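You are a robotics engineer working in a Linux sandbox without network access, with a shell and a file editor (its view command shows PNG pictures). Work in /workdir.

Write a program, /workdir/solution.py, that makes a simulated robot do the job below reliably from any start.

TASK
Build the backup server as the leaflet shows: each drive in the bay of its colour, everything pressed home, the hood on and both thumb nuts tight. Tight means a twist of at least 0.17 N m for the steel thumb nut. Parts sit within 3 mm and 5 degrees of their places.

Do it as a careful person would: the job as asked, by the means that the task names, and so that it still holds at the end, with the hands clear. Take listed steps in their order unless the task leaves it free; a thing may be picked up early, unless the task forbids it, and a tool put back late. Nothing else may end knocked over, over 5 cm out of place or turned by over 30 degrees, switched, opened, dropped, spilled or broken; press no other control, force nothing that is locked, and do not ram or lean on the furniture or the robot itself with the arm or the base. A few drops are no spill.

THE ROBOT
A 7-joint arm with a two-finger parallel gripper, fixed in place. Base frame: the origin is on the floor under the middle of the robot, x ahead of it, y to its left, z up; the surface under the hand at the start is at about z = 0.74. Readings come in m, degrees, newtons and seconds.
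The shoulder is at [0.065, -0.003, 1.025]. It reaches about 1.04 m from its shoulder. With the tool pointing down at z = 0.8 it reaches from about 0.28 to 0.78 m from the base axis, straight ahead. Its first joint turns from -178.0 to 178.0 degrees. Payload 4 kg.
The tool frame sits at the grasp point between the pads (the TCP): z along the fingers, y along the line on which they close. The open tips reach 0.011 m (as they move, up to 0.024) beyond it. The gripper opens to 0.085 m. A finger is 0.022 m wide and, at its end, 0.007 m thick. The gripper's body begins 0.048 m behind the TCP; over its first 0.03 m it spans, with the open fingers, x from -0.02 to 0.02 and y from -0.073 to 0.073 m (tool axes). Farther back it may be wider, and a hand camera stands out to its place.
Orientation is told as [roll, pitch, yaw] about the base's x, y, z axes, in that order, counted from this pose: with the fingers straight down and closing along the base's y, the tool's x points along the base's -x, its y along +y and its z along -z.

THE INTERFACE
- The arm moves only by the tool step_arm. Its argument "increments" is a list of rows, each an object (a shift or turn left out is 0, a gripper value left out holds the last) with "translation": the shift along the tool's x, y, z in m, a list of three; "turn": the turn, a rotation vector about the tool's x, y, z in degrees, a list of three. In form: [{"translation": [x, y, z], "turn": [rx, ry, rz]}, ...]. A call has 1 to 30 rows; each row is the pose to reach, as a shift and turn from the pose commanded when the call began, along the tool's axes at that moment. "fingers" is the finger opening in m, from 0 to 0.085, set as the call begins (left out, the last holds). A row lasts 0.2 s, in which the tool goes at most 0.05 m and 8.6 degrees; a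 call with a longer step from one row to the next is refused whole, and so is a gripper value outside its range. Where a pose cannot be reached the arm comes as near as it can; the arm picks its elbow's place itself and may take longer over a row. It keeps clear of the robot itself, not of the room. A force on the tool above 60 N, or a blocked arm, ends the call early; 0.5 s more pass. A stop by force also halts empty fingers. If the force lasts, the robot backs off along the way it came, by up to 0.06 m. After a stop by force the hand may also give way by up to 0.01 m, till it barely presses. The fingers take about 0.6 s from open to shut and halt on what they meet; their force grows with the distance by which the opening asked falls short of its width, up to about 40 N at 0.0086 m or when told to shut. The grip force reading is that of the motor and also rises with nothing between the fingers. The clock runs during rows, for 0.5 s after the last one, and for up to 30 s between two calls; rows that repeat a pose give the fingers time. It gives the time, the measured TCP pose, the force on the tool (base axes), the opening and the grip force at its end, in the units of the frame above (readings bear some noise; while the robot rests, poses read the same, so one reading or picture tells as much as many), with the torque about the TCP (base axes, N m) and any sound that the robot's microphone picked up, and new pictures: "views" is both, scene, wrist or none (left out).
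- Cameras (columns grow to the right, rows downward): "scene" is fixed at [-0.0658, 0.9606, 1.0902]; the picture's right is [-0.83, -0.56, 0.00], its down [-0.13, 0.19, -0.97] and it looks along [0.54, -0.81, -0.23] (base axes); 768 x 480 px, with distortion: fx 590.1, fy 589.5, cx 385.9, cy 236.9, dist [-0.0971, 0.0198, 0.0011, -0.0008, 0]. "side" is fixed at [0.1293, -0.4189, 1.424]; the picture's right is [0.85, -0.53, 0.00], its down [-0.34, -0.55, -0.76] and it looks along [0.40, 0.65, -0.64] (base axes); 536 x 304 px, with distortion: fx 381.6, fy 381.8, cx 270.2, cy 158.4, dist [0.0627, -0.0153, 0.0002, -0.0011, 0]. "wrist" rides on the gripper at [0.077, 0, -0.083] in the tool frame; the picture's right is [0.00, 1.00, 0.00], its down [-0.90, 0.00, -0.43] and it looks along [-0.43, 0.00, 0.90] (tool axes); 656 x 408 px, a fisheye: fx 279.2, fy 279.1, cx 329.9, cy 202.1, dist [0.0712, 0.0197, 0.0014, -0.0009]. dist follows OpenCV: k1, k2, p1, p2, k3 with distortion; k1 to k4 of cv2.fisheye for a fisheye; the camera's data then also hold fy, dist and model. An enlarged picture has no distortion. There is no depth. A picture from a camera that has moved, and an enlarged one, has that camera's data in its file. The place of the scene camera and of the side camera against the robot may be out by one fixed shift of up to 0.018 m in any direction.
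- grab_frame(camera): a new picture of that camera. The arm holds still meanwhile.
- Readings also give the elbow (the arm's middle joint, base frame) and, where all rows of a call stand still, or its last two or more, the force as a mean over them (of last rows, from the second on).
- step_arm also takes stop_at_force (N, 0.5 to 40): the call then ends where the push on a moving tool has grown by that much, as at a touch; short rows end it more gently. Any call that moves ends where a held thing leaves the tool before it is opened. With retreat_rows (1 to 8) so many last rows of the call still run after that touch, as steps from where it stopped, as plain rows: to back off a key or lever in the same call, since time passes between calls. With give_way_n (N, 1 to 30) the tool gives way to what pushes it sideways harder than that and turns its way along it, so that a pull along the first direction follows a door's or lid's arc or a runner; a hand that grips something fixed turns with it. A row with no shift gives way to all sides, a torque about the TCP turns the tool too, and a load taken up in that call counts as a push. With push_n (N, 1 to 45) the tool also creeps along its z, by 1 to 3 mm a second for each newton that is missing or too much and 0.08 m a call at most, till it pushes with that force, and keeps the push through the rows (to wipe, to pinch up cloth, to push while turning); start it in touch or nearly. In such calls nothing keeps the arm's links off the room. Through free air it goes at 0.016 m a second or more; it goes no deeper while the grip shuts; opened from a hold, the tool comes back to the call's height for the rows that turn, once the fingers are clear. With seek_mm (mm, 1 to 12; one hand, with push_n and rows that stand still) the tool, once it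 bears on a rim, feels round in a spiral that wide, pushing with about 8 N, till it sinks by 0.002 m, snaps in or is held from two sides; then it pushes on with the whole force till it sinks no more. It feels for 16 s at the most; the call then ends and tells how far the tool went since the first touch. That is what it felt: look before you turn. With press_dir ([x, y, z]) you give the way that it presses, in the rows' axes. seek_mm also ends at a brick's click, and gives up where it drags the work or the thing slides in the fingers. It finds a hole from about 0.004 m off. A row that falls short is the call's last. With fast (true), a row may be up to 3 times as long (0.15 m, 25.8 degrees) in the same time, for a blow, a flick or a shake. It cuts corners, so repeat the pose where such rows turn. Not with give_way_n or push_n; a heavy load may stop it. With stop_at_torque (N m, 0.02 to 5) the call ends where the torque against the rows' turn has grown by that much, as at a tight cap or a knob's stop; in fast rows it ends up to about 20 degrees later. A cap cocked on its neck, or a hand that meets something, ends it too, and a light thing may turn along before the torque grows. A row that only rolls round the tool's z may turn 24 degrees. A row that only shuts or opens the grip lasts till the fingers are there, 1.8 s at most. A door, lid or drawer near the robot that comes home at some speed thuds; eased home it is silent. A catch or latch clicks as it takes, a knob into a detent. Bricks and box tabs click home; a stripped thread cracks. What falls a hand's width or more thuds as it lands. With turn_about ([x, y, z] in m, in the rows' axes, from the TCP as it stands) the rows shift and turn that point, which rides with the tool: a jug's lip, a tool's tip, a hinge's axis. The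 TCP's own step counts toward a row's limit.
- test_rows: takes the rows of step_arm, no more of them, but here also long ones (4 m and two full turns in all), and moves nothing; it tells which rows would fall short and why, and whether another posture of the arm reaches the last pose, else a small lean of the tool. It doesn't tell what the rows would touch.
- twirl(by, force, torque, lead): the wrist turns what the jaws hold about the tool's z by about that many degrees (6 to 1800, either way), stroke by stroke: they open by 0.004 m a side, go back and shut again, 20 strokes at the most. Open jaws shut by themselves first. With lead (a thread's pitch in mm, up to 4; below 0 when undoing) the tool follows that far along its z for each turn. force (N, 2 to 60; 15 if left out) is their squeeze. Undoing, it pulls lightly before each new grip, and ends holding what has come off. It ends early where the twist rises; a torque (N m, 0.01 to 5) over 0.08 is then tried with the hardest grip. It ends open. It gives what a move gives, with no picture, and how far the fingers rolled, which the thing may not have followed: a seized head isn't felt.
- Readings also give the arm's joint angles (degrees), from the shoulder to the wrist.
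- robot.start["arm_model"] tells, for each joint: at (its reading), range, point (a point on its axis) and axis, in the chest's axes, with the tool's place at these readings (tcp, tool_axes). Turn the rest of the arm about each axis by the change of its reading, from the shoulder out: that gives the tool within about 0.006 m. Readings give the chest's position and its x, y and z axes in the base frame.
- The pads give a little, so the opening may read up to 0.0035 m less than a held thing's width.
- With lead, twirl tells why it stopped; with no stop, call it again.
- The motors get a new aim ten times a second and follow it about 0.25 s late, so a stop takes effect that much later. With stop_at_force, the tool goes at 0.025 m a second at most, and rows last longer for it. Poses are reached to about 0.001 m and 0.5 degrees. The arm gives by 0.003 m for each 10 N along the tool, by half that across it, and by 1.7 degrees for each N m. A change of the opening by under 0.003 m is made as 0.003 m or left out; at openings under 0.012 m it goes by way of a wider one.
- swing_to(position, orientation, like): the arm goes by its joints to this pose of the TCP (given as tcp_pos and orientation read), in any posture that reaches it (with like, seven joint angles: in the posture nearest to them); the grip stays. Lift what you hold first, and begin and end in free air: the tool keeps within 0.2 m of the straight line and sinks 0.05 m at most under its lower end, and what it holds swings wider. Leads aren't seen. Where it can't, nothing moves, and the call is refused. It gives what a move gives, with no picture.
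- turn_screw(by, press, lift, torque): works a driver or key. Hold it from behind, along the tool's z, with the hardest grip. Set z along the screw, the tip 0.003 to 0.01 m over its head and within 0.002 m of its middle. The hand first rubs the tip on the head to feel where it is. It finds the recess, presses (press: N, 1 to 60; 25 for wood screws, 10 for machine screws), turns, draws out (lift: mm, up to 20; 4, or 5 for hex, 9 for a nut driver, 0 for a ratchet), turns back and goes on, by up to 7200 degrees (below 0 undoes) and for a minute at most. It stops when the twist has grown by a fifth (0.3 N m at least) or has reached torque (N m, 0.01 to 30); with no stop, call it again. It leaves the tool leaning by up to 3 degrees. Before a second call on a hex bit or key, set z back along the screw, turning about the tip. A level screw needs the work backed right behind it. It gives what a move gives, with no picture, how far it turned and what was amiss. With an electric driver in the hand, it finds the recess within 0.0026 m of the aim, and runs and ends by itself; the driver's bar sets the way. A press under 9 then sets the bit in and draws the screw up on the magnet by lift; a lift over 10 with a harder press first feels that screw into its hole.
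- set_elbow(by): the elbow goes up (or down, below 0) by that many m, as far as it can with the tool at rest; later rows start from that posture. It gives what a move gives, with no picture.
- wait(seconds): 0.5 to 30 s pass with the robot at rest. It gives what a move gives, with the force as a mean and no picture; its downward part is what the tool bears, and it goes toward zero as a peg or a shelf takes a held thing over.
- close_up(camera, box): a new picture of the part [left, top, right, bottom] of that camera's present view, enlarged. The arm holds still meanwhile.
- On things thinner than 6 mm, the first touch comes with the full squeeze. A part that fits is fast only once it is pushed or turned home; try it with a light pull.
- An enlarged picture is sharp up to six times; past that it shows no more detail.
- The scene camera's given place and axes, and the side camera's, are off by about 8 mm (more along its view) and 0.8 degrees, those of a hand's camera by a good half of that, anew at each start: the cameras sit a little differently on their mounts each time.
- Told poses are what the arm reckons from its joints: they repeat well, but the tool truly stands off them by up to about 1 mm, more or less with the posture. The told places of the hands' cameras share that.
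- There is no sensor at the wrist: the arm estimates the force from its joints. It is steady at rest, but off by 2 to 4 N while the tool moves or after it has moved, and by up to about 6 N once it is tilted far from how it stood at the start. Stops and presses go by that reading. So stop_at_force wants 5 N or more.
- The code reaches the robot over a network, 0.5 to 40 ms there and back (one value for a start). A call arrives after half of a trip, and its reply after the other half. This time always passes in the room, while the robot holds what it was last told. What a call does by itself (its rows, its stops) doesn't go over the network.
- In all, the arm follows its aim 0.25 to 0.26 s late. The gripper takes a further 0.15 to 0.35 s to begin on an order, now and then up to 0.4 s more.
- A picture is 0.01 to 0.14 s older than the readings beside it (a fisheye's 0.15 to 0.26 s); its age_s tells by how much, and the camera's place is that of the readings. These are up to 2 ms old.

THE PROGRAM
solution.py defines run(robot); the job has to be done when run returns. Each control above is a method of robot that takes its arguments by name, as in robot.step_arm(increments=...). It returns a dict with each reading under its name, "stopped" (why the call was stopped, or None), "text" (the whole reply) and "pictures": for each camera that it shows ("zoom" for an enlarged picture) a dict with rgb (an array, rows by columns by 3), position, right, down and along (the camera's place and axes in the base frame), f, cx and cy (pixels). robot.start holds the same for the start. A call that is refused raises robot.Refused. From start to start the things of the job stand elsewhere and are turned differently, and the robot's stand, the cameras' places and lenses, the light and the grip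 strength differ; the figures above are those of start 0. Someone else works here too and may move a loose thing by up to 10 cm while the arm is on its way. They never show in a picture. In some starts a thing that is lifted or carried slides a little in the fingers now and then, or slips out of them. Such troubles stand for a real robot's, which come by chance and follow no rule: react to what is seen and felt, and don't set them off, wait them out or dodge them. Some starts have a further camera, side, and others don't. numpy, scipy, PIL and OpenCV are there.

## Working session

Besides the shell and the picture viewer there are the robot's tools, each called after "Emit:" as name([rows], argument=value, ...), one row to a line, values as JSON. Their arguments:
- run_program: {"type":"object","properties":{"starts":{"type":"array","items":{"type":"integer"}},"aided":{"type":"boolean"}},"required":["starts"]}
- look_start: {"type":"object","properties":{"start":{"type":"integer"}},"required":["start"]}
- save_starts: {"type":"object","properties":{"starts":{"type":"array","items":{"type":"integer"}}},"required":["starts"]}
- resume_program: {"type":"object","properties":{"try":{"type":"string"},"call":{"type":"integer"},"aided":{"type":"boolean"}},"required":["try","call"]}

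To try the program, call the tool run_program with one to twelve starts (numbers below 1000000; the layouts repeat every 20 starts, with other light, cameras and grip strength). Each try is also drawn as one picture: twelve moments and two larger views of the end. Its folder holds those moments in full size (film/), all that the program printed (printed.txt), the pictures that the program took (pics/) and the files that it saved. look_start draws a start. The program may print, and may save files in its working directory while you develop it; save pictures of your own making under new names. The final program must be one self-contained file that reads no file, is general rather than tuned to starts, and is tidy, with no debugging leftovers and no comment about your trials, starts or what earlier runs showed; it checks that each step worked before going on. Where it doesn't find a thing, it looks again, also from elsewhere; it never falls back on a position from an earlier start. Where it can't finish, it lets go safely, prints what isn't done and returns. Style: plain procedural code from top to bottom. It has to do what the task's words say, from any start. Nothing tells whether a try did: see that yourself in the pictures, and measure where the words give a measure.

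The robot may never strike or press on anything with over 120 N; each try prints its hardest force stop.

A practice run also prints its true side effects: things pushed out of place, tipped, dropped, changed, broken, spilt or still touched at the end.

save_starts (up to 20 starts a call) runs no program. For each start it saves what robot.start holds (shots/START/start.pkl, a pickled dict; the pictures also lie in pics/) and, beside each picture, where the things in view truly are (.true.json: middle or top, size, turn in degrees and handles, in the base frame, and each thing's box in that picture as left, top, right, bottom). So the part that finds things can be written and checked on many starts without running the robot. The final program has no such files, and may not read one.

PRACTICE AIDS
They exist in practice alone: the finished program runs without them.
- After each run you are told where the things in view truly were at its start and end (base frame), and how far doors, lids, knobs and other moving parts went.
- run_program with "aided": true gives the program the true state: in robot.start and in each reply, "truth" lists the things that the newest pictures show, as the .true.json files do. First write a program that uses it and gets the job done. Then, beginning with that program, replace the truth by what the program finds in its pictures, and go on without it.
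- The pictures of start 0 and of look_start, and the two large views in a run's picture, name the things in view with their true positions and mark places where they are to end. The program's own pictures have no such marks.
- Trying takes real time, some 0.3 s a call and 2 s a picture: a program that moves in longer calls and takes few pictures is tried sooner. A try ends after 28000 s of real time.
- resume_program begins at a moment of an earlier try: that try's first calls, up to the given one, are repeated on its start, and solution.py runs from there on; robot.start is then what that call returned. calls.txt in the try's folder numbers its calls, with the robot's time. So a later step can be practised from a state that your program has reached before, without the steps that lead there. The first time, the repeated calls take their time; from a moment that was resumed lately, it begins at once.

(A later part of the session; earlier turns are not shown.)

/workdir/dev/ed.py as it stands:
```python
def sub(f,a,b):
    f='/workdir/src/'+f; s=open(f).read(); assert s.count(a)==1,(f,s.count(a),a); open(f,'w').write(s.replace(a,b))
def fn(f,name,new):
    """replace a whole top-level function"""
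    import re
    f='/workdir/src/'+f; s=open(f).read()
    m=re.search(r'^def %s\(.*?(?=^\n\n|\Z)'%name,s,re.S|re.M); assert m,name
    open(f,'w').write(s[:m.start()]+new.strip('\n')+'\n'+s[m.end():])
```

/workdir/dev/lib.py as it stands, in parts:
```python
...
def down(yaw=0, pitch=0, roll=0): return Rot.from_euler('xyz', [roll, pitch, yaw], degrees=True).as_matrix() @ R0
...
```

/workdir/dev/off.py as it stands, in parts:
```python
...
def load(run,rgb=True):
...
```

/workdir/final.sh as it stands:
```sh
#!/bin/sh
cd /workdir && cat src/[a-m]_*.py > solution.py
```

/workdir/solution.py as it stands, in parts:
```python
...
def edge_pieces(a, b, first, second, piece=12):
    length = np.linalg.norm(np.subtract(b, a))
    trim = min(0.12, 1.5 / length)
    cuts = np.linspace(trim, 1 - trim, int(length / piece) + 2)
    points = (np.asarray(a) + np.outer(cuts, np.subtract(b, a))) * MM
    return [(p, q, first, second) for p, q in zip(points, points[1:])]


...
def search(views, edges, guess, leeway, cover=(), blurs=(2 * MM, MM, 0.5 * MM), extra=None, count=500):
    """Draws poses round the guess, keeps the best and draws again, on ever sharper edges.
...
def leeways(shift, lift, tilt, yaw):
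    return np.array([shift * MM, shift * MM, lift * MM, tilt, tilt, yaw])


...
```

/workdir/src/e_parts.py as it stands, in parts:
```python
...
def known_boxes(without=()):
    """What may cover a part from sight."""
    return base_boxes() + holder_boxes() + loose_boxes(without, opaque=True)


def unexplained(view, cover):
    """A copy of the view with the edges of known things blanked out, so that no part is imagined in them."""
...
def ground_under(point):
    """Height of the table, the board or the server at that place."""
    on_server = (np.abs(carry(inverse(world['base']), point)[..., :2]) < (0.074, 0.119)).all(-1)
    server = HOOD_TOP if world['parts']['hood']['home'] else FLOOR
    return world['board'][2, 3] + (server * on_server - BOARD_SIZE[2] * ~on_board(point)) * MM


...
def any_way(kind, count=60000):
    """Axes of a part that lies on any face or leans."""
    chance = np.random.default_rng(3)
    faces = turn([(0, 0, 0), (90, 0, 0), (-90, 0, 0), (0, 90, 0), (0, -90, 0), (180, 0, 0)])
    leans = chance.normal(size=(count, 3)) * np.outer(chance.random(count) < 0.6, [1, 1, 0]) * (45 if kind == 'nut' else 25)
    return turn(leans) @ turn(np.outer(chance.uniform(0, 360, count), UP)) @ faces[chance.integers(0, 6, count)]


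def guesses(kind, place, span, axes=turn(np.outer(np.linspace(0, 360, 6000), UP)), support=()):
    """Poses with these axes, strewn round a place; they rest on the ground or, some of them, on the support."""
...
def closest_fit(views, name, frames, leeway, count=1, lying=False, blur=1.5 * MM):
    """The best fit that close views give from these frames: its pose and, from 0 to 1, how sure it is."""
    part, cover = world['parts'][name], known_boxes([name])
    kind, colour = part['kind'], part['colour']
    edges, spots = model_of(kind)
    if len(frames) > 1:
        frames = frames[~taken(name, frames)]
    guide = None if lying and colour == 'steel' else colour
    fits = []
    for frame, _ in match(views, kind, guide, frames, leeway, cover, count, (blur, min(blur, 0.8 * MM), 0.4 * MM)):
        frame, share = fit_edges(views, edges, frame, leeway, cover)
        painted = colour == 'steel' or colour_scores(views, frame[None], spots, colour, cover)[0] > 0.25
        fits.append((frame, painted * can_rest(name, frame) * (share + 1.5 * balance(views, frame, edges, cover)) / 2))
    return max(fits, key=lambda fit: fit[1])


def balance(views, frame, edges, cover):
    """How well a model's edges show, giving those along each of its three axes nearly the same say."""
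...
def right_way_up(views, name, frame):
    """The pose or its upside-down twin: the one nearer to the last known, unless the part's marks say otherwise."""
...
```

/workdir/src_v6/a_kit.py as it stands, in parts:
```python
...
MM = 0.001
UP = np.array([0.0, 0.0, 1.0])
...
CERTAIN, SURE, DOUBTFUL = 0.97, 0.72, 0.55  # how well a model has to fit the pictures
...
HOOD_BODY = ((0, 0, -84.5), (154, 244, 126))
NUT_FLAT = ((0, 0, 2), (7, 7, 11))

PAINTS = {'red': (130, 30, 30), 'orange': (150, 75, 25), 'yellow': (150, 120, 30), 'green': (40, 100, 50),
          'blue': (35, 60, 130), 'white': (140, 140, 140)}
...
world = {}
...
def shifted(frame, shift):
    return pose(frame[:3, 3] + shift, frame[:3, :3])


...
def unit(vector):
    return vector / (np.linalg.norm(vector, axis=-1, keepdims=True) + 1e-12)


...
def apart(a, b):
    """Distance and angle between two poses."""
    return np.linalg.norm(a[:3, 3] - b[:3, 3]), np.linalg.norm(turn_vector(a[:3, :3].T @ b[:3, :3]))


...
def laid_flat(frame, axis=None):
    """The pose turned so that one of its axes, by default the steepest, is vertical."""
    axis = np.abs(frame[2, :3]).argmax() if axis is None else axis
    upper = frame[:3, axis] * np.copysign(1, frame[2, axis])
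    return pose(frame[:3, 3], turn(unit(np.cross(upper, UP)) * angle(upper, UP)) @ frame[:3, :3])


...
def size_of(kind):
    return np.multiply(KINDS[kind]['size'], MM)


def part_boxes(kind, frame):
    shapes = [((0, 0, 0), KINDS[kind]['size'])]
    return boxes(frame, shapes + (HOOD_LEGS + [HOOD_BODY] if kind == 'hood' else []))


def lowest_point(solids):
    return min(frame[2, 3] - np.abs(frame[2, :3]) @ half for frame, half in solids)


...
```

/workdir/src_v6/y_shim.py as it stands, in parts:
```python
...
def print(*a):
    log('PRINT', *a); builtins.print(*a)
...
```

```bash
cd /workdir; sed -n '/^def recognise/,$p' src/e_parts.py; sed -n '/^def model_of/,/^def board_colour/p' src/e_parts.py; ./final.sh; awk 'length>130{print FILENAME": "FNR": "length}' solution.py; python -m pyflakes solution.py 2>&1 | head; wc solution.py
```

```text
def recognise(views, name, place):
    """The pose of a part that stands, leans or lies near a place, and how sure it is."""
    part, cover = world['parts'][name], known_boxes([name])
    kind = part['kind']
    span = 0.003 + max(size_of(kind)) / 12
    if part['handled']:
        views = [unexplained(view, cover) for view in views]
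    upright, sureness = closest_fit(views, name, guesses(kind, place, 2 * span), leeways(2, 1.2, 0.3, 5), 3)
    fits = [(upright, sureness + (0.04 if kind == 'nut' or part['handled'] else 0.1))]
    if kind == 'nut' or part['handled'] or sureness < SURE:
        fits.append(closest_fit(views, name, upright[None], leeways(2.5, 2.5, 7, 6)))
    for wider in (1, 2.5):
        if max(fit[1] for fit in fits) < (CERTAIN if part['handled'] and kind not in ('hood', 'nut') else SURE):
            frames = guesses(kind, place, wider * span, any_way(kind), cover)
            fits.append(closest_fit(views, name, frames, leeways(2, 2, 7, 7), 5, lying=True))
    if kind == 'sink' and max(fit[1] for fit in fits) < CERTAIN:
        frame = max(fits, key=lambda fit: fit[1])[0]
        square = np.tile(laid_flat(frame)[:3, :3] @ Rotation.create_group('O').as_matrix(), (1500, 1, 1))
        frames = guesses(kind, frame[:3, 3], span, square, cover)
        fits.append(closest_fit(views, name, frames, leeways(1, 1, 1, 2), 8, lying=True, blur=0.5 * MM))
    frame, sureness = max(fits, key=lambda fit: fit[1])
    if frame is not upright and kind != 'nut' and apart(laid_flat(frame), frame)[1] < 20:
        tilts = np.abs(laid_flat(frame)[2, :3]) < 0.5
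        leeway = np.concatenate([np.full(3, 1.5 * MM), np.where(tilts, 0.2, 2)])
        flat, score = closest_fit(views, name, laid_flat(frame)[None], leeway, lying=True)
        frame, sureness = (flat, max(score, sureness)) if score + 0.05 > sureness else (frame, sureness)
    sunk = ground_under(frame[:3, 3]) - lowest_point(part_boxes(kind, laid_flat(frame)))
    if apart(laid_flat(frame), frame)[1] < 2 and abs(sunk) < 3 * MM and (kind != 'nut' or frame is upright):
        frame = shifted(laid_flat(frame), UP * sunk)
    return right_way_up(views, name, frame), sureness
def model_of(kind):
    """A part's edges, and spots on it that bear its colour."""
    size = np.array(KINDS[kind]['size'], float)
    blunt = KINDS[kind].get('blunt', 0)
    edges = box_edges(np.zeros(3), size - blunt)
    spots = np.array(box_edges(np.zeros(3), np.maximum(size - 4, 0.5)))[:, :2].mean(1)
    if kind == 'nut':
        edges, spots = nut_edges(), ring(7.5, 7.5) * MM
    elif kind == 'stick':
        plug = [edge for edge in box_edges(UP * -18, np.array([4.5, 12, 8])) if edge[2][2] + edge[3][2] < 1]
        edges = box_edges(UP * 6, size - UP * 12 - blunt)
        edges += [(a, b, unit(m - 0.3 * UP), unit(n - 0.3 * UP)) for a, b, m, n in plug]
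        spots = np.array(box_edges(UP * 6, size - UP * 12 - 4))[:, :2].mean(1)
    elif kind == 'sink':
        fins = np.linspace(-19.4, 19.4, 9)
        edges = [edge for edge in edges if abs(edge[0][1]) > 0.0199 or edge[0][2] < -0.0159]
        for y, side in itertools.product(fins, (-1, 1)):
            x, end = 20 * side, unit(np.array([side, 0, -0.6]))
            edges += edge_pieces((x, y - 0.7, 16), (x, y + 0.7, 16), UP, end)
            if y * side < 19:
                edges += edge_pieces((-20, y + 0.6 * side, 16), (20, y + 0.6 * side, 16), UP, UP, 21)
                edges += edge_pieces((x, y + 0.9 * side, -10), (x, y + 3.9 * side, -10), end, end)
            for flank in (y - 0.6, y + 0.6):
                edges += edge_pieces((x, flank, -10), (x, flank, 16), end, end, 28) * (abs(flank) < 19.9).item()
        spots = np.array([(x, y, 16) for x in (-18, 0, 18) for y in fins]) * MM
    elif kind == 'fan holder':
        edges = rim_edges(0, 0, 70, 30, 5, 12) + rim_edges(0, 0, 64, 24, 5, 12)
        spots = np.array(rim_edges(0, 0, 67, 27, 5, 8))[:, :2].mean(1)
    return np.array(edges), spots


def board_colour(views):
python3.13: No module named pyflakes
 1778 11727 88906 solution.py
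```

```bash
cd /workdir; cat > /tmp/e4.py <<'EOF'
exec(open('/workdir/dev/ed.py').read())
s=open('/workdir/src/e_parts.py').read()
a=s.index("    elif kind == 'sink':\n        fins"); b=s.index("    elif kind == 'fan holder':")
s=s[:a]+"""    elif kind == 'sink':
        edges = [edge for edge in edges if abs(edge[0][1]) > 0.0199 or edge[0][2] < -0.0159] + fin_edges()
        spots = np.array([(x, y, 16) for x in (-18, 0, 18) for y in FINS]) * MM
"""+s[b:]
s=s.replace("def model_of(kind):", '''def fin_edges():
    """The tops and ends of the heat sink's fins, and the plate between them."""
    edges = []
    for y, side in itertools.product(FINS, (-1, 1)):
        x, end = 20 * side, unit(np.array([side, 0, -0.6]))
        edges += edge_pieces((x, y - 0.7, 16), (x, y + 0.7, 16), UP, end)
        if y * side < 19:
            edges += edge_pieces((-20, y + 0.6 * side, 16), (20, y + 0.6 * side, 16), UP, UP, 21)
            edges += edge_pieces((x, y + 0.9 * side, -10), (x, y + 3.9 * side, -10), end, end)
        for flank in (y - 0.6, y + 0.6):
            if abs(flank) < 19.9:
                edges += edge_pieces((x, flank, -10), (x, flank, 16), end, end, 28)
    return edges


def model_of(kind):''')
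s=s.replace("""    return max(fits, key=lambda fit: fit[1])


def balance""", """    return surest(fits)


def surest(fits):
    return max(fits, key=lambda fit: fit[1])


def balance""")
open('/workdir/src/e_parts.py','w').write(s)
sub('a_kit.py', "NUT_FLAT = ((0, 0, 2), (7, 7, 11))\n", "NUT_FLAT = ((0, 0, 2), (7, 7, 11))\nFINS = np.linspace(-19.4, 19.4, 9)\n")
fn('e_parts.py','recognise','''def on_any_face(views, name, frame, cover):
    """The best fit with one of the part's faces down and its edges along those of that pose; fins hide this from a rough search."""
    square = np.tile(laid_flat(frame)[:3, :3] @ Rotation.create_group('O').as_matrix(), (1500, 1, 1))
    frames = guesses(world['parts'][name]['kind'], frame[:3, 3], 6.3 * MM, square, cover)
    return closest_fit(views, name, frames, leeways(1, 1, 1, 2), 8, lying=True, blur=0.5 * MM)


def flat_if_it_fits(views, name, frame, sureness):
    """A fit that leans only a little gives way to a level one that is nearly as good."""
    level = laid_flat(frame)
    if apart(level, frame)[1] > 20:
        return frame, sureness
    leeway = np.concatenate([np.full(3, 1.5 * MM), np.where(np.abs(level[2, :3]) < 0.5, 0.2, 2)])
    level, score = closest_fit(views, name, level[None], leeway, lying=True)
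    return (level, max(score, sureness)) if score + 0.05 > sureness else (frame, sureness)


def recognise(views, name, place):
    """The pose of a part that stands, leans or lies near a place, and how sure it is."""
    part, cover = world['parts'][name], known_boxes([name])
    kind, handled = part['kind'], part['handled']
    span = 0.003 + max(size_of(kind)) / 12
    if handled:
        views = [unexplained(view, cover) for view in views]
    upright, sureness = closest_fit(views, name, guesses(kind, place, 2 * span), leeways(2, 1.2, 0.3, 5), 3)
    fits = [(upright, sureness + (0.04 if kind == 'nut' or handled else 0.1))]
    if kind == 'nut' or handled or sureness < SURE:
        fits.append(closest_fit(views, name, upright[None], leeways(2.5, 2.5, 7, 6)))
    enough = CERTAIN if handled and kind not in ('hood', 'nut') else SURE
    for wider in (1, 2.5):
        if surest(fits)[1] < enough:
            frames = guesses(kind, place, wider * span, any_way(kind), cover)
            fits.append(closest_fit(views, name, frames, leeways(2, 2, 7, 7), 5, lying=True))
    if kind == 'sink' and surest(fits)[1] < enough:
        fits.append(on_any_face(views, name, surest(fits)[0], cover))
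    frame, sureness = surest(fits)
    if frame is not upright and kind != 'nut':
        frame, sureness = flat_if_it_fits(views, name, frame, sureness)
    sunk = ground_under(frame[:3, 3]) - lowest_point(part_boxes(kind, laid_flat(frame)))
    if apart(laid_flat(frame), frame)[1] < 2 and abs(sunk) < 3 * MM and (kind != 'nut' or frame is upright):
        frame = shifted(laid_flat(frame), UP * sunk)
    return right_way_up(views, name, frame), sureness
''')
EOF
python /tmp/e4.py; ./final.sh; awk 'length>130{print FILENAME": "FNR": "length}' solution.py; cp v/q_b.pkl v/q_c.pkl; time python dev/q1.py c src sink plain,far; python dev/q2.py b c -v sink | grep -i sink; python - <<'EOF'
import pickle,numpy as np
C={(c['run'],c['call']):c for c in pickle.load(open('/workdir/v/recs.pkl','rb'))}
for tag in ('old','c'):
    R=pickle.load(open('/workdir/v/q_%s.pkl'%tag,'rb'))
    ks=[k for k in R if C[k]['kind']=='sink' and not C[k]['handled'] and C[k]['dist']<0.06]
    s=np.array([R[k][1] for k in ks]); e=np.array([np.linalg.norm((R[k][0][:3,3]-C[k]['truth']['centre'])[:2])*1e3 for k in ks if C[k]['truth']])
    print(tag,len(ks),np.percentile(s,[0,10,50,100]).round(2),np.percentile(e,[50,90,100]).round(2))
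EOF
```

```text
solution.py: 1210: 132
49
sink     b         7.2s    87     0     1     0     0     5     3     0
sink     c         7.7s    87     0     1     0     0     4     4     0
022_start52:365:heat sink d2 z55 t90 NEAR 0.80 e3 t2 | NEAR 0.80 e3 t2
032_start21:507:heat sink d29 z54 t0 wrong 0.65 e42 t90 | wrong 0.65 e42 t90
032_start21:547:heat sink d545 z54 t0 none 0.29 e558 t83 | wrong 0.62 e527 t90
032_start4:194:heat sink d114 z20 t90 wrong 0.67 e131 t17 | wrong 0.57 e131 t0
032_start4:198:heat sink d93 z20 t90 wrong 0.55 e88 t6 | wrong 0.55 e87 t2
old 42 [0.74 0.86 0.94 1.07] [0.72 1.23 1.65]
c 42 [0.77 0.87 0.95 1.07] [0.66 1.28 1.58]
real	1m23.610s
user	2m30.467s
sys	0m2.993s
```

```bash
cd /workdir; python - <<'EOF'
exec(open('/workdir/dev/ed.py').read())
sub('e_parts.py','"""The best fit with one of the part\'s faces down and its edges along those of that pose; fins hide this from a rough search."""','"""The best fit that is square to that pose, with any face down. A rough search can\'t tell these apart by the fins."""')
EOF
./final.sh; awk 'length>130{print FILENAME": "FNR": "length}' solution.py; cp -r src src_v7; ./build.sh; python -c "import ast;ast.parse(open('solution.py').read())"
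```

```text
(no output)
```

Emit:
run_program(starts=[130,131,132,133,134,135,136,137,138,139], aided=true)

```text
start 130: the program ran to its end; ended at 1381 s after 421 calls; force stops 0; side effects: none; picture: runs/041_start130/film.png
truly, at the start (base frame, m): cooling fan middle [0.537, -0.105, 0.778], turned -84.0 degrees; dust filter middle [0.55, -0.135, 0.785], turned -90.0 degrees; clear server hood middle [0.68, 0.413, 0.825], turned -90.0 degrees; memory module middle [0.535, 0.35, 0.763], turned -90.0 degrees; memory module middle [0.485, 0.35, 0.763], turned -90.0 degrees; heat sink middle [0.532, 0.269, 0.764], turned -91.0 degrees; boot stick middle [0.55, -0.205, 0.77], turned -90.0 degrees; red disk drive middle [0.695, -0.097, 0.798], turned -90.0 degrees; orange disk drive middle [0.695, -0.238, 0.798], turned -90.0 degrees; yellow disk drive middle [0.695, -0.191, 0.798], turned -90.0 degrees; green disk drive middle [0.695, -0.05, 0.798], turned -90.0 degrees; blue disk drive middle [0.695, -0.144, 0.798], turned -90.0 degrees; steel thumb nut middle [0.435, 0.013, 0.749], turned -121.0 degrees; steel thumb nut middle [0.507, 0.116, 0.755], turned 143.0 degrees
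truly, at the end (base frame, m): cooling fan middle [0.677, 0.059, 0.808], turned -91.0 degrees; dust filter middle [0.677, 0.029, 0.816], turned -90.0 degrees; clear server hood middle [0.66, 0.13, 0.839], turned -90.0 degrees; memory module middle [0.602, 0.182, 0.793], turned -90.0 degrees; memory module middle [0.629, 0.182, 0.793], turned -90.0 degrees; heat sink middle [0.615, 0.1, 0.794], turned -90.0 degrees; boot stick middle [0.609, 0.04, 0.8], turned -90.0 degrees; red disk drive middle [0.688, 0.227, 0.828], turned -90.0 degrees; orange disk drive middle [0.688, 0.194, 0.828], turned -91.0 degrees; yellow disk drive middle [0.688, 0.161, 0.828], turned -91.0 degrees; green disk drive middle [0.688, 0.128, 0.828], turned -90.0 degrees; blue disk drive middle [0.688, 0.095, 0.828], turned -90.0 degrees; steel thumb nut middle [0.72, 0.023, 0.896], turned 167.0 degrees; steel thumb nut middle [0.599, 0.236, 0.896], turned 129.0 degrees; server base middle [0.66, 0.13, 0.823], turned -90.0 degrees; blue work board middle [0.61, 0.13, 0.753], turned -90.0 degrees
The server is built.

start 131: the program ran to its end; ended at 1426 s after 454 calls; force stops 0; side effects: none; picture: runs/041_start131/film.png
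truly, at the start (base frame, m): cooling fan middle [0.55, -0.07, 0.778], turned -90.0 degrees; dust filter middle [0.55, -0.135, 0.785], turned -90.0 degrees; clear server hood middle [0.68, 0.413, 0.825], turned -90.0 degrees; memory module middle [0.535, 0.35, 0.763], turned -90.0 degrees; memory module middle [0.485, 0.35, 0.763], turned -90.0 degrees; heat sink middle [0.519, 0.427, 0.764], turned 113.0 degrees; boot stick middle [0.55, -0.205, 0.77], turned -90.0 degrees; red disk drive middle [0.695, -0.097, 0.798], turned -90.0 degrees; orange disk drive middle [0.695, -0.238, 0.798], turned -90.0 degrees; yellow disk drive middle [0.695, -0.191, 0.798], turned -90.0 degrees; green disk drive middle [0.695, -0.05, 0.798], turned -90.0 degrees; blue disk drive middle [0.695, -0.144, 0.798], turned -90.0 degrees; steel thumb nut middle [0.43, 0.208, 0.751], turned 100.0 degrees; steel thumb nut middle [0.522, 0.061, 0.755], turned 89.0 degrees
truly, at the end (base frame, m): cooling fan middle [0.678, 0.06, 0.808], turned -90.0 degrees; dust filter middle [0.678, 0.029, 0.816], turned -90.0 degrees; clear server hood middle [0.66, 0.13, 0.839], turned -90.0 degrees; memory module middle [0.602, 0.182, 0.793], turned -89.0 degrees; memory module middle [0.629, 0.182, 0.793], turned -90.0 degrees; heat sink middle [0.615, 0.1, 0.794], turned 90.0 degrees; boot stick middle [0.61, 0.04, 0.8], turned -89.0 degrees; red disk drive middle [0.688, 0.228, 0.828], turned -90.0 degrees; orange disk drive middle [0.688, 0.195, 0.828], turned -90.0 degrees; yellow disk drive middle [0.688, 0.162, 0.828], turned -90.0 degrees; green disk drive middle [0.688, 0.129, 0.828], turned -90.0 degrees; blue disk drive middle [0.688, 0.096, 0.828], turned -90.0 degrees; steel thumb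 nut middle [0.721, 0.024, 0.896], turned -176.0 degrees; steel thumb nut middle [0.599, 0.236, 0.896], turned 45.0 degrees; server base middle [0.66, 0.13, 0.823], turned -90.0 degrees; blue work board middle [0.61, 0.13, 0.753], turned -90.0 degrees
The server is built.

start 132: the program ran to its end; ended at 1398 s after 429 calls; force stops 0; side effects: none; picture: runs/041_start132/film.png
truly, at the start (base frame, m): cooling fan middle [0.397, 0.02, 0.778], turned 175.0 degrees; dust filter middle [0.45, -0.085, 0.785], turned -90.0 degrees; clear server hood middle [0.58, 0.463, 0.825], turned -90.0 degrees; memory module middle [0.435, 0.4, 0.763], turned -90.0 degrees; memory module middle [0.385, 0.4, 0.763], turned -90.0 degrees; heat sink middle [0.435, 0.495, 0.764], turned 48.0 degrees; boot stick middle [0.45, -0.155, 0.77], turned -90.0 degrees; red disk drive middle [0.595, -0.047, 0.798], turned -90.0 degrees; orange disk drive middle [0.595, -0.188, 0.798], turned -90.0 degrees; yellow disk drive middle [0.595, -0.141, 0.798], turned -90.0 degrees; green disk drive middle [0.595, 0.0, 0.798], turned -90.0 degrees; blue disk drive middle [0.595, -0.094, 0.798], turned -90.0 degrees; steel thumb nut middle [0.335, 0.291, 0.749], turned 2.0 degrees; steel thumb nut middle [0.442, 0.101, 0.755], turned -109.0 degrees; blue work board middle [0.51, 0.18, 0.753], turned -90.0 degrees; server base middle [0.56, 0.18, 0.823], turned -90.0 degrees
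truly, at the end (base frame, m): cooling fan middle [0.578, 0.11, 0.808], turned 90.0 degrees; dust filter middle [0.578, 0.079, 0.816], turned -90.0 degrees; clear server hood middle [0.56, 0.18, 0.839], turned -90.0 degrees; memory module middle [0.502, 0.232, 0.793], turned -89.0 degrees; memory module middle [0.529, 0.232, 0.793], turned -90.0 degrees; heat sink middle [0.515, 0.15, 0.794], turned -90.0 degrees; boot stick middle [0.51, 0.09, 0.8], turned -89.0 degrees; red disk drive middle [0.588, 0.278, 0.828], turned -90.0 degrees; orange disk drive middle [0.588, 0.245, 0.828], turned -90.0 degrees; yellow disk drive middle [0.588, 0.212, 0.828], turned -90.0 degrees; green disk drive middle [0.588, 0.179, 0.828], turned -90.0 degrees; blue disk drive middle [0.588, 0.146, 0.828], turned -90.0 degrees; steel thumb nut middle [0.621, 0.074, 0.896], turned 0.0 degrees; steel thumb nut middle [0.5, 0.286, 0.896], turned -127.0 degrees; server base middle [0.56, 0.18, 0.823], turned -90.0 degrees; server leaflet middle [0.803, 0.241, 0.873], turned -96.0 degrees
The server is built.

start 133: the program ran to its end; ended at 1443 s after 466 calls; force stops 0; side effects: none; picture: runs/041_start133/film.png
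truly, at the start (base frame, m): cooling fan middle [0.41, 0.206, 0.778], turned -61.0 degrees; dust filter middle [0.45, -0.035, 0.785], turned -90.0 degrees; clear server hood middle [0.58, 0.513, 0.825], turned -90.0 degrees; memory module middle [0.435, 0.45, 0.763], turned -90.0 degrees; memory module middle [0.385, 0.45, 0.763], turned -90.0 degrees; heat sink middle [0.405, 0.328, 0.764], turned -135.0 degrees; boot stick middle [0.45, -0.105, 0.77], turned -90.0 degrees; red disk drive middle [0.595, 0.003, 0.798], turned -90.0 degrees; orange disk drive middle [0.595, -0.138, 0.798], turned -90.0 degrees; yellow disk drive middle [0.595, -0.091, 0.798], turned -90.0 degrees; green disk drive middle [0.595, 0.05, 0.798], turned -90.0 degrees; blue disk drive middle [0.595, -0.044, 0.798], turned -90.0 degrees; steel thumb nut middle [0.335, 0.219, 0.749], turned 135.0 degrees; steel thumb nut middle [0.394, 0.081, 0.755], turned 8.0 degrees; server base middle [0.56, 0.23, 0.823], turned -90.0 degrees; blue work board middle [0.51, 0.23, 0.753], turned -90.0 degrees
truly, at the end (base frame, m): cooling fan middle [0.578, 0.16, 0.808], turned -90.0 degrees; dust filter middle [0.578, 0.129, 0.816], turned -91.0 degrees; clear server hood middle [0.56, 0.23, 0.839], turned -90.0 degrees; memory module middle [0.502, 0.282, 0.793], turned -90.0 degrees; memory module middle [0.529, 0.282, 0.793], turned -90.0 degrees; heat sink middle [0.515, 0.2, 0.794], turned -90.0 degrees; boot stick middle [0.51, 0.14, 0.8], turned -90.0 degrees; red disk drive middle [0.588, 0.328, 0.828], turned -90.0 degrees; orange disk drive middle [0.588, 0.295, 0.828], turned -90.0 degrees; yellow disk drive middle [0.588, 0.262, 0.828], turned -90.0 degrees; green disk drive middle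 [0.588, 0.229, 0.828], turned -90.0 degrees; blue disk drive middle [0.588, 0.196, 0.828], turned -90.0 degrees; steel thumb nut middle [0.499, 0.336, 0.896], turned 131.0 degrees; steel thumb nut middle [0.621, 0.124, 0.896], turned -23.0 degrees; server leaflet middle [0.812, 0.159, 0.873], turned -82.0 degrees; server base middle [0.56, 0.23, 0.823], turned -90.0 degrees
The server is built.

start 134: the program ran to its end; ended at 1447 s after 461 calls; force stops 0; side effects: none; picture: runs/041_start134/film.png
truly, at the start (base frame, m): cooling fan middle [0.529, 0.001, 0.778], turned 94.0 degrees; dust filter middle [0.55, -0.035, 0.785], turned -90.0 degrees; clear server hood middle [0.68, 0.513, 0.825], turned -90.0 degrees; memory module middle [0.535, 0.45, 0.763], turned -90.0 degrees; memory module middle [0.485, 0.45, 0.763], turned -90.0 degrees; heat sink middle [0.538, 0.538, 0.764], turned 37.0 degrees; boot stick middle [0.55, -0.105, 0.77], turned -90.0 degrees; red disk drive middle [0.695, 0.003, 0.798], turned -90.0 degrees; orange disk drive middle [0.695, -0.138, 0.798], turned -90.0 degrees; yellow disk drive middle [0.695, -0.091, 0.798], turned -90.0 degrees; green disk drive middle [0.695, 0.05, 0.798], turned -90.0 degrees; blue disk drive middle [0.695, -0.044, 0.798], turned -90.0 degrees; steel thumb nut middle [0.465, 0.341, 0.755], turned -151.0 degrees; steel thumb nut middle [0.491, 0.138, 0.755], turned 82.0 degrees; blue work board middle [0.61, 0.23, 0.753], turned -90.0 degrees; server base middle [0.66, 0.23, 0.823], turned -90.0 degrees
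truly, at the end (base frame, m): cooling fan middle [0.678, 0.16, 0.808], turned 90.0 degrees; dust filter middle [0.678, 0.129, 0.815], turned -90.0 degrees; clear server hood middle [0.66, 0.23, 0.839], turned -90.0 degrees; memory module middle [0.629, 0.282, 0.793], turned -89.0 degrees; memory module middle [0.602, 0.282, 0.793], turned -90.0 degrees; heat sink middle [0.615, 0.2, 0.794], turned 90.0 degrees; boot stick middle [0.61, 0.14, 0.8], turned -90.0 degrees; red disk drive middle [0.688, 0.328, 0.828], turned -90.0 degrees; orange disk drive middle [0.688, 0.295, 0.828], turned -90.0 degrees; yellow disk drive middle [0.688, 0.262, 0.828], turned -90.0 degrees; green disk drive middle [0.688, 0.229, 0.828], turned -90.0 degrees; blue disk drive middle [0.688, 0.196, 0.828], turned -90.0 degrees; steel thumb nut middle [0.721, 0.124, 0.896], turned -171.0 degrees; steel thumb nut middle [0.599, 0.336, 0.896], turned 75.0 degrees; server base middle [0.66, 0.23, 0.823], turned -90.0 degrees; server leaflet middle [0.916, 0.183, 0.873], turned -99.0 degrees
The server is built.

start 135: the program ran to its end; ended at 1588 s after 529 calls; force stops 0; side effects: none; picture: runs/041_start135/film.png
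truly, at the start (base frame, m): cooling fan middle [0.5, -0.07, 0.778], turned -90.0 degrees; dust filter middle [0.5, -0.135, 0.785], turned -90.0 degrees; clear server hood middle [0.63, 0.413, 0.825], turned -90.0 degrees; memory module middle [0.485, 0.35, 0.763], turned -90.0 degrees; memory module middle [0.435, 0.35, 0.763], turned -90.0 degrees; heat sink middle [0.511, 0.462, 0.764], turned 45.0 degrees; boot stick middle [0.5, -0.205, 0.77], turned -90.0 degrees; red disk drive middle [0.645, -0.097, 0.798], turned -90.0 degrees; orange disk drive middle [0.645, -0.238, 0.798], turned -90.0 degrees; yellow disk drive middle [0.645, -0.191, 0.798], turned -90.0 degrees; green disk drive middle [0.645, -0.05, 0.798], turned -90.0 degrees; blue disk drive middle [0.645, -0.144, 0.798], turned -90.0 degrees; steel thumb nut middle [0.402, 0.227, 0.755], turned 38.0 degrees; steel thumb nut middle [0.475, 0.007, 0.755], turned -31.0 degrees; blue work board middle [0.56, 0.13, 0.753], turned -90.0 degrees; server base middle [0.61, 0.13, 0.823], turned -90.0 degrees
truly, at the end (base frame, m): cooling fan middle [0.628, 0.06, 0.808], turned -89.0 degrees; dust filter middle [0.628, 0.029, 0.816], turned -90.0 degrees; clear server hood middle [0.61, 0.13, 0.839], turned -90.0 degrees; memory module middle [0.552, 0.182, 0.793], turned -90.0 degrees; memory module middle [0.579, 0.182, 0.793], turned -90.0 degrees; heat sink middle [0.565, 0.1, 0.794], turned 90.0 degrees; boot stick middle [0.56, 0.04, 0.8], turned -91.0 degrees; red disk drive middle [0.638, 0.228, 0.828], turned -90.0 degrees; orange disk drive middle [0.638, 0.195, 0.828], turned -90.0 degrees; yellow disk drive middle [0.638, 0.162, 0.828], turned -90.0 degrees; green disk drive middle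 [0.638, 0.129, 0.828], turned -90.0 degrees; blue disk drive middle [0.638, 0.096, 0.828], turned -90.0 degrees; steel thumb nut middle [0.671, 0.024, 0.896], turned 25.0 degrees; steel thumb nut middle [0.549, 0.236, 0.896], turned -39.0 degrees; server leaflet middle [0.859, 0.116, 0.873], turned -84.0 degrees; server base middle [0.61, 0.13, 0.823], turned -90.0 degrees
The server is built.

start 136: the program ran to its end; ended at 1504 s after 493 calls; force stops 0; side effects: none; picture: runs/041_start136/film.png
truly, at the start (base frame, m): cooling fan middle [0.387, 0.29, 0.778], turned 42.0 degrees; dust filter middle [0.4, 0.065, 0.785], turned -90.0 degrees; clear server hood middle [0.577, 0.667, 0.825], turned 166.0 degrees; memory module middle [0.385, 0.55, 0.763], turned -90.0 degrees; memory module middle [0.335, 0.55, 0.763], turned -90.0 degrees; heat sink middle [0.354, 0.632, 0.764], turned -80.0 degrees; boot stick middle [0.4, -0.005, 0.77], turned -90.0 degrees; red disk drive middle [0.545, 0.103, 0.798], turned -90.0 degrees; orange disk drive middle [0.545, -0.038, 0.798], turned -90.0 degrees; yellow disk drive middle [0.545, 0.009, 0.798], turned -90.0 degrees; green disk drive middle [0.545, 0.15, 0.798], turned -90.0 degrees; blue disk drive middle [0.545, 0.056, 0.798], turned -90.0 degrees; steel thumb nut middle [0.287, 0.375, 0.751], turned -65.0 degrees; steel thumb nut middle [0.331, 0.135, 0.755], turned -62.0 degrees; blue work board middle [0.46, 0.33, 0.753], turned -90.0 degrees; server base middle [0.51, 0.33, 0.823], turned -90.0 degrees
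truly, at the end (base frame, m): cooling fan middle [0.528, 0.26, 0.808], turned 90.0 degrees; dust filter middle [0.528, 0.229, 0.816], turned -90.0 degrees; clear server hood middle [0.51, 0.33, 0.839], turned -90.0 degrees; memory module middle [0.479, 0.382, 0.793], turned -90.0 degrees; memory module middle [0.452, 0.382, 0.793], turned -90.0 degrees; heat sink middle [0.465, 0.3, 0.794], turned -90.0 degrees; boot stick middle [0.46, 0.24, 0.8], turned -90.0 degrees; red disk drive middle [0.538, 0.428, 0.828], turned -90.0 degrees; orange disk drive middle [0.538, 0.395, 0.828], turned -90.0 degrees; yellow disk drive middle [0.538, 0.362, 0.828], turned -90.0 degrees; green disk drive middle [0.538, 0.329, 0.828], turned -90.0 degrees; blue disk drive middle [0.538, 0.296, 0.828], turned -90.0 degrees; steel thumb nut middle [0.571, 0.224, 0.896], turned -158.0 degrees; steel thumb nut middle [0.449, 0.436, 0.896], turned -80.0 degrees; server leaflet middle [0.734, 0.325, 0.873], turned -90.0 degrees; server base middle [0.51, 0.33, 0.823], turned -90.0 degrees
The server is built.

start 137: the program ran to its end; ended at 1403 s after 455 calls; force stops 0; side effects: none; picture: runs/041_start137/film.png
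truly, at the start (base frame, m): cooling fan middle [0.52, 0.067, 0.778], turned 171.0 degrees; dust filter middle [0.45, 0.015, 0.785], turned -90.0 degrees; clear server hood middle [0.58, 0.563, 0.825], turned -90.0 degrees; memory module middle [0.435, 0.5, 0.763], turned -90.0 degrees; memory module middle [0.385, 0.5, 0.763], turned -90.0 degrees; heat sink middle [0.421, 0.424, 0.764], turned 137.0 degrees; boot stick middle [0.45, -0.055, 0.77], turned -90.0 degrees; red disk drive middle [0.595, 0.053, 0.798], turned -90.0 degrees; orange disk drive middle [0.595, -0.088, 0.798], turned -90.0 degrees; yellow disk drive middle [0.595, -0.041, 0.798], turned -90.0 degrees; green disk drive middle [0.595, 0.1, 0.798], turned -90.0 degrees; blue disk drive middle [0.595, 0.006, 0.798], turned -90.0 degrees; steel thumb nut middle [0.335, 0.274, 0.749], turned -50.0 degrees; steel thumb nut middle [0.388, 0.161, 0.755], turned -132.0 degrees; blue work board middle [0.51, 0.28, 0.753], turned -90.0 degrees
truly, at the end (base frame, m): cooling fan middle [0.578, 0.21, 0.808], turned -90.0 degrees; dust filter middle [0.578, 0.179, 0.816], turned -90.0 degrees; clear server hood middle [0.56, 0.28, 0.839], turned -90.0 degrees; memory module middle [0.503, 0.332, 0.793], turned -89.0 degrees; memory module middle [0.53, 0.332, 0.793], turned -90.0 degrees; heat sink middle [0.516, 0.25, 0.794], turned 89.0 degrees; boot stick middle [0.51, 0.19, 0.8], turned -90.0 degrees; red disk drive middle [0.589, 0.378, 0.828], turned -90.0 degrees; orange disk drive middle [0.589, 0.345, 0.828], turned -90.0 degrees; yellow disk drive middle [0.589, 0.312, 0.828], turned -90.0 degrees; green disk drive middle [0.589, 0.279, 0.828], turned -90.0 degrees; blue disk drive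 middle [0.589, 0.246, 0.828], turned -90.0 degrees; steel thumb nut middle [0.621, 0.174, 0.896], turned -82.0 degrees; steel thumb nut middle [0.5, 0.386, 0.896], turned -125.0 degrees; server base middle [0.561, 0.28, 0.823], turned -90.0 degrees; server leaflet middle [0.813, 0.293, 0.873], turned -81.0 degrees
The server is built.

start 138: the program ran to its end; ended at 1361 s after 424 calls; force stops 0; side effects: none; picture: runs/041_start138/film.png
truly, at the start (base frame, m): cooling fan middle [0.515, 0.127, 0.778], turned -123.0 degrees; dust filter middle [0.55, -0.035, 0.785], turned -90.0 degrees; clear server hood middle [0.68, 0.513, 0.825], turned -90.0 degrees; memory module middle [0.535, 0.45, 0.763], turned -90.0 degrees; memory module middle [0.485, 0.45, 0.763], turned -90.0 degrees; heat sink middle [0.537, 0.543, 0.764], turned -124.0 degrees; boot stick middle [0.55, -0.105, 0.77], turned -90.0 degrees; red disk drive middle [0.695, 0.003, 0.798], turned -90.0 degrees; orange disk drive middle [0.695, -0.138, 0.798], turned -90.0 degrees; yellow disk drive middle [0.695, -0.091, 0.798], turned -90.0 degrees; green disk drive middle [0.695, 0.05, 0.798], turned -90.0 degrees; blue disk drive middle [0.695, -0.044, 0.798], turned -90.0 degrees; steel thumb nut middle [0.475, 0.229, 0.755], turned -138.0 degrees; steel thumb nut middle [0.535, 0.237, 0.755], turned 176.0 degrees; blue work board middle [0.61, 0.23, 0.753], turned -90.0 degrees; server base middle [0.66, 0.23, 0.823], turned -90.0 degrees
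truly, at the end (base frame, m): cooling fan middle [0.678, 0.16, 0.808], turned -91.0 degrees; dust filter middle [0.678, 0.129, 0.816], turned -90.0 degrees; clear server hood middle [0.66, 0.23, 0.839], turned -90.0 degrees; memory module middle [0.629, 0.282, 0.793], turned -90.0 degrees; memory module middle [0.602, 0.282, 0.793], turned -90.0 degrees; heat sink middle [0.615, 0.2, 0.794], turned 90.0 degrees; boot stick middle [0.61, 0.14, 0.8], turned -90.0 degrees; red disk drive middle [0.688, 0.328, 0.828], turned -90.0 degrees; orange disk drive middle [0.688, 0.295, 0.828], turned -90.0 degrees; yellow disk drive middle [0.688, 0.262, 0.828], turned -90.0 degrees; green disk drive middle [0.688, 0.229, 0.828], turned -90.0 degrees; blue disk drive middle [0.688, 0.196, 0.828], turned -90.0 degrees; steel thumb nut middle [0.721, 0.124, 0.896], turned -166.0 degrees; steel thumb nut middle [0.599, 0.336, 0.896], turned 96.0 degrees; server base middle [0.66, 0.23, 0.823], turned -90.0 degrees; blue work board middle [0.61, 0.23, 0.753], turned -90.0 degrees
The server is built.

start 139: the program ran to its end; ended at 1410 s after 458 calls; force stops 0; side effects: none; picture: runs/041_start139/film.png
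truly, at the start (base frame, m): cooling fan middle [0.463, 0.239, 0.778], turned -100.0 degrees; dust filter middle [0.5, 0.065, 0.785], turned -90.0 degrees; clear server hood middle [0.63, 0.613, 0.825], turned -90.0 degrees; memory module middle [0.485, 0.55, 0.763], turned -90.0 degrees; memory module middle [0.435, 0.55, 0.763], turned -90.0 degrees; heat sink middle [0.47, 0.66, 0.764], turned -90.0 degrees; boot stick middle [0.5, -0.005, 0.77], turned -90.0 degrees; red disk drive middle [0.645, 0.103, 0.798], turned -90.0 degrees; orange disk drive middle [0.645, -0.038, 0.798], turned -90.0 degrees; yellow disk drive middle [0.645, 0.009, 0.798], turned -90.0 degrees; green disk drive middle [0.645, 0.15, 0.798], turned -90.0 degrees; blue disk drive middle [0.645, 0.056, 0.798], turned -90.0 degrees; steel thumb nut middle [0.495, 0.385, 0.755], turned -79.0 degrees; steel thumb nut middle [0.535, 0.159, 0.755], turned 179.0 degrees
truly, at the end (base frame, m): cooling fan middle [0.628, 0.26, 0.808], turned -91.0 degrees; dust filter middle [0.628, 0.229, 0.815], turned -90.0 degrees; clear server hood middle [0.61, 0.33, 0.839], turned -90.0 degrees; memory module middle [0.579, 0.382, 0.793], turned -90.0 degrees; memory module middle [0.552, 0.382, 0.793], turned -90.0 degrees; heat sink middle [0.565, 0.3, 0.794], turned -90.0 degrees; boot stick middle [0.56, 0.24, 0.8], turned -90.0 degrees; red disk drive middle [0.638, 0.428, 0.828], turned -90.0 degrees; orange disk drive middle [0.638, 0.395, 0.828], turned -90.0 degrees; yellow disk drive middle [0.638, 0.362, 0.828], turned -90.0 degrees; green disk drive middle [0.638, 0.329, 0.828], turned -90.0 degrees; blue disk drive middle [0.638, 0.296, 0.828], turned -90.0 degrees; steel thumb nut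 middle [0.549, 0.436, 0.896], turned -103.0 degrees; steel thumb nut middle [0.671, 0.224, 0.896], turned -151.0 degrees; server leaflet middle [0.843, 0.237, 0.873], turned -93.0 degrees; server base middle [0.61, 0.33, 0.823], turned -90.0 degrees
The server is built.
```

```bash
cd /workdir; python dev/sum.py runs/041_start13* | cut -c1-220 | head -90
```

```text
## runs/041_start130
  near nut: R.96/1 P23 I h6.8 !T h0.3 T h0.5
## runs/041_start131
  far memo: R1./1 P4 I* h3.2[1,0,4|0/2] press* h-0.5
  far nut: S R.85/0(90/90) P23via R.89/1 P23 I h5.9 T h0.4
## runs/041_start132
  heat sin: R.90/1 P40 I* h2.0
  red driv: R1./1 P15 I h0.8 press* h0.3
## runs/041_start133
  far memo: R1./1 P4 SLIP@48 !bring@48 R.98/1(0/1) P4 I* h-0.4
  hood: R1./1 P16 !still !pick@341 R1./1 R.96/1 P16 I* h0.6
  far nut: R.88/2 P23 I R.98/1 P23 I h4.9 T R.88/1
## runs/041_start134
  near mem: R1./1 P4 I* h3.2[2,0,2|0/3] press* h-0.4
  heat sin: R.89/1 P40via R.91/2 P40 I* h0.0
  filter: R1./1 P6 I h-1.1[1,0,-2|0/1] press* h-0.0
  red driv: R1./1 P15 I* h-1.4[1,1,-2|0/0]
  hood: R1./1 P16 !still !pick@351 R1./2 R.95/2 P16 I h0.6 press* h0.5
## runs/041_start135
  far memo: R1./1 P4 I* h2.8[1,-0,3|0/4] press* h3.8[-1,1,4|1/1] press* h-0.8
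  heat sin: R.84/1 P40via R.97/1 P40 I* h-0.3
  orange d: R1./0 P15 SLIP@310 !pick@312 R1./0 P15 I* h-0.7
  hood: R.99/1 P16 I h0.9[-3,0,1|2/0] press* h0.1
  near nut: R.92/1 P23 SLIP@407 !bring@407 R.76/0(178/180) R.82/1(179/180) P23via SLIP@430 !set_d@430 R.31/182 S R.93/0 P23 I h6.2 T h0.3
## runs/041_start136
  heat sin: R1./1 P40 SLIP@123 !pick@125 R.82/2 P40 I* h0.0
  hood: R1./2 P20via R.95/1 P16 SLIP@349 !pick@351 R.91/2 P16 I* h-0.2
  far nut: S R.90/1(50/50) P23 I R.92/1 P23 I h5.6 T h-2.0
## runs/041_start137
  far memo: R1./0 P4 SLIP@49 !bring@49 R.93/1(8/8) P4 I* h-0.6
  heat sin: R.94/1 P40 !bring@150 h-0.1 press h-0.1 press* h-0.1
## runs/041_start138
  heat sin: R.94/2 P40via R.95/1 P40 I* h-0.1
  fan: R1./1 P20 I* h-1.3[0,-1,-2|1/0]
  filter: R1./1 P6 I* h-1.0[-0,-1,-2|0/1]
  yellow d: R1./2 P15 I* h-1.9[0,-1,-3|0/0]
## runs/041_start139
  far memo: R1./1 P4 SLIP@45 !pick@47 R1./1 P4 I* h-0.4
  fan: R1./1 P20 I h-0.5 press* h-0.8
  hood: R.95/1 P16 I h0.0[-4,-0,0|3/0] press* h-0.0
  far nut: R.96/1 P23 SLIP@411 !pick@413 R.95/1 P23 I h3.6[-1,-0,-2|2/0] T R.71/2 R.91/1
```

```bash
cd /workdir; ./final.sh; cp solution.py sol_042.py; grep -c "truth\|open(" solution.py; cat > dev/ok.py <<'EOF'
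# reads pasted 'truly, at the end' lines from stdin and reports the worst offsets
EOF
```

```text
0
```

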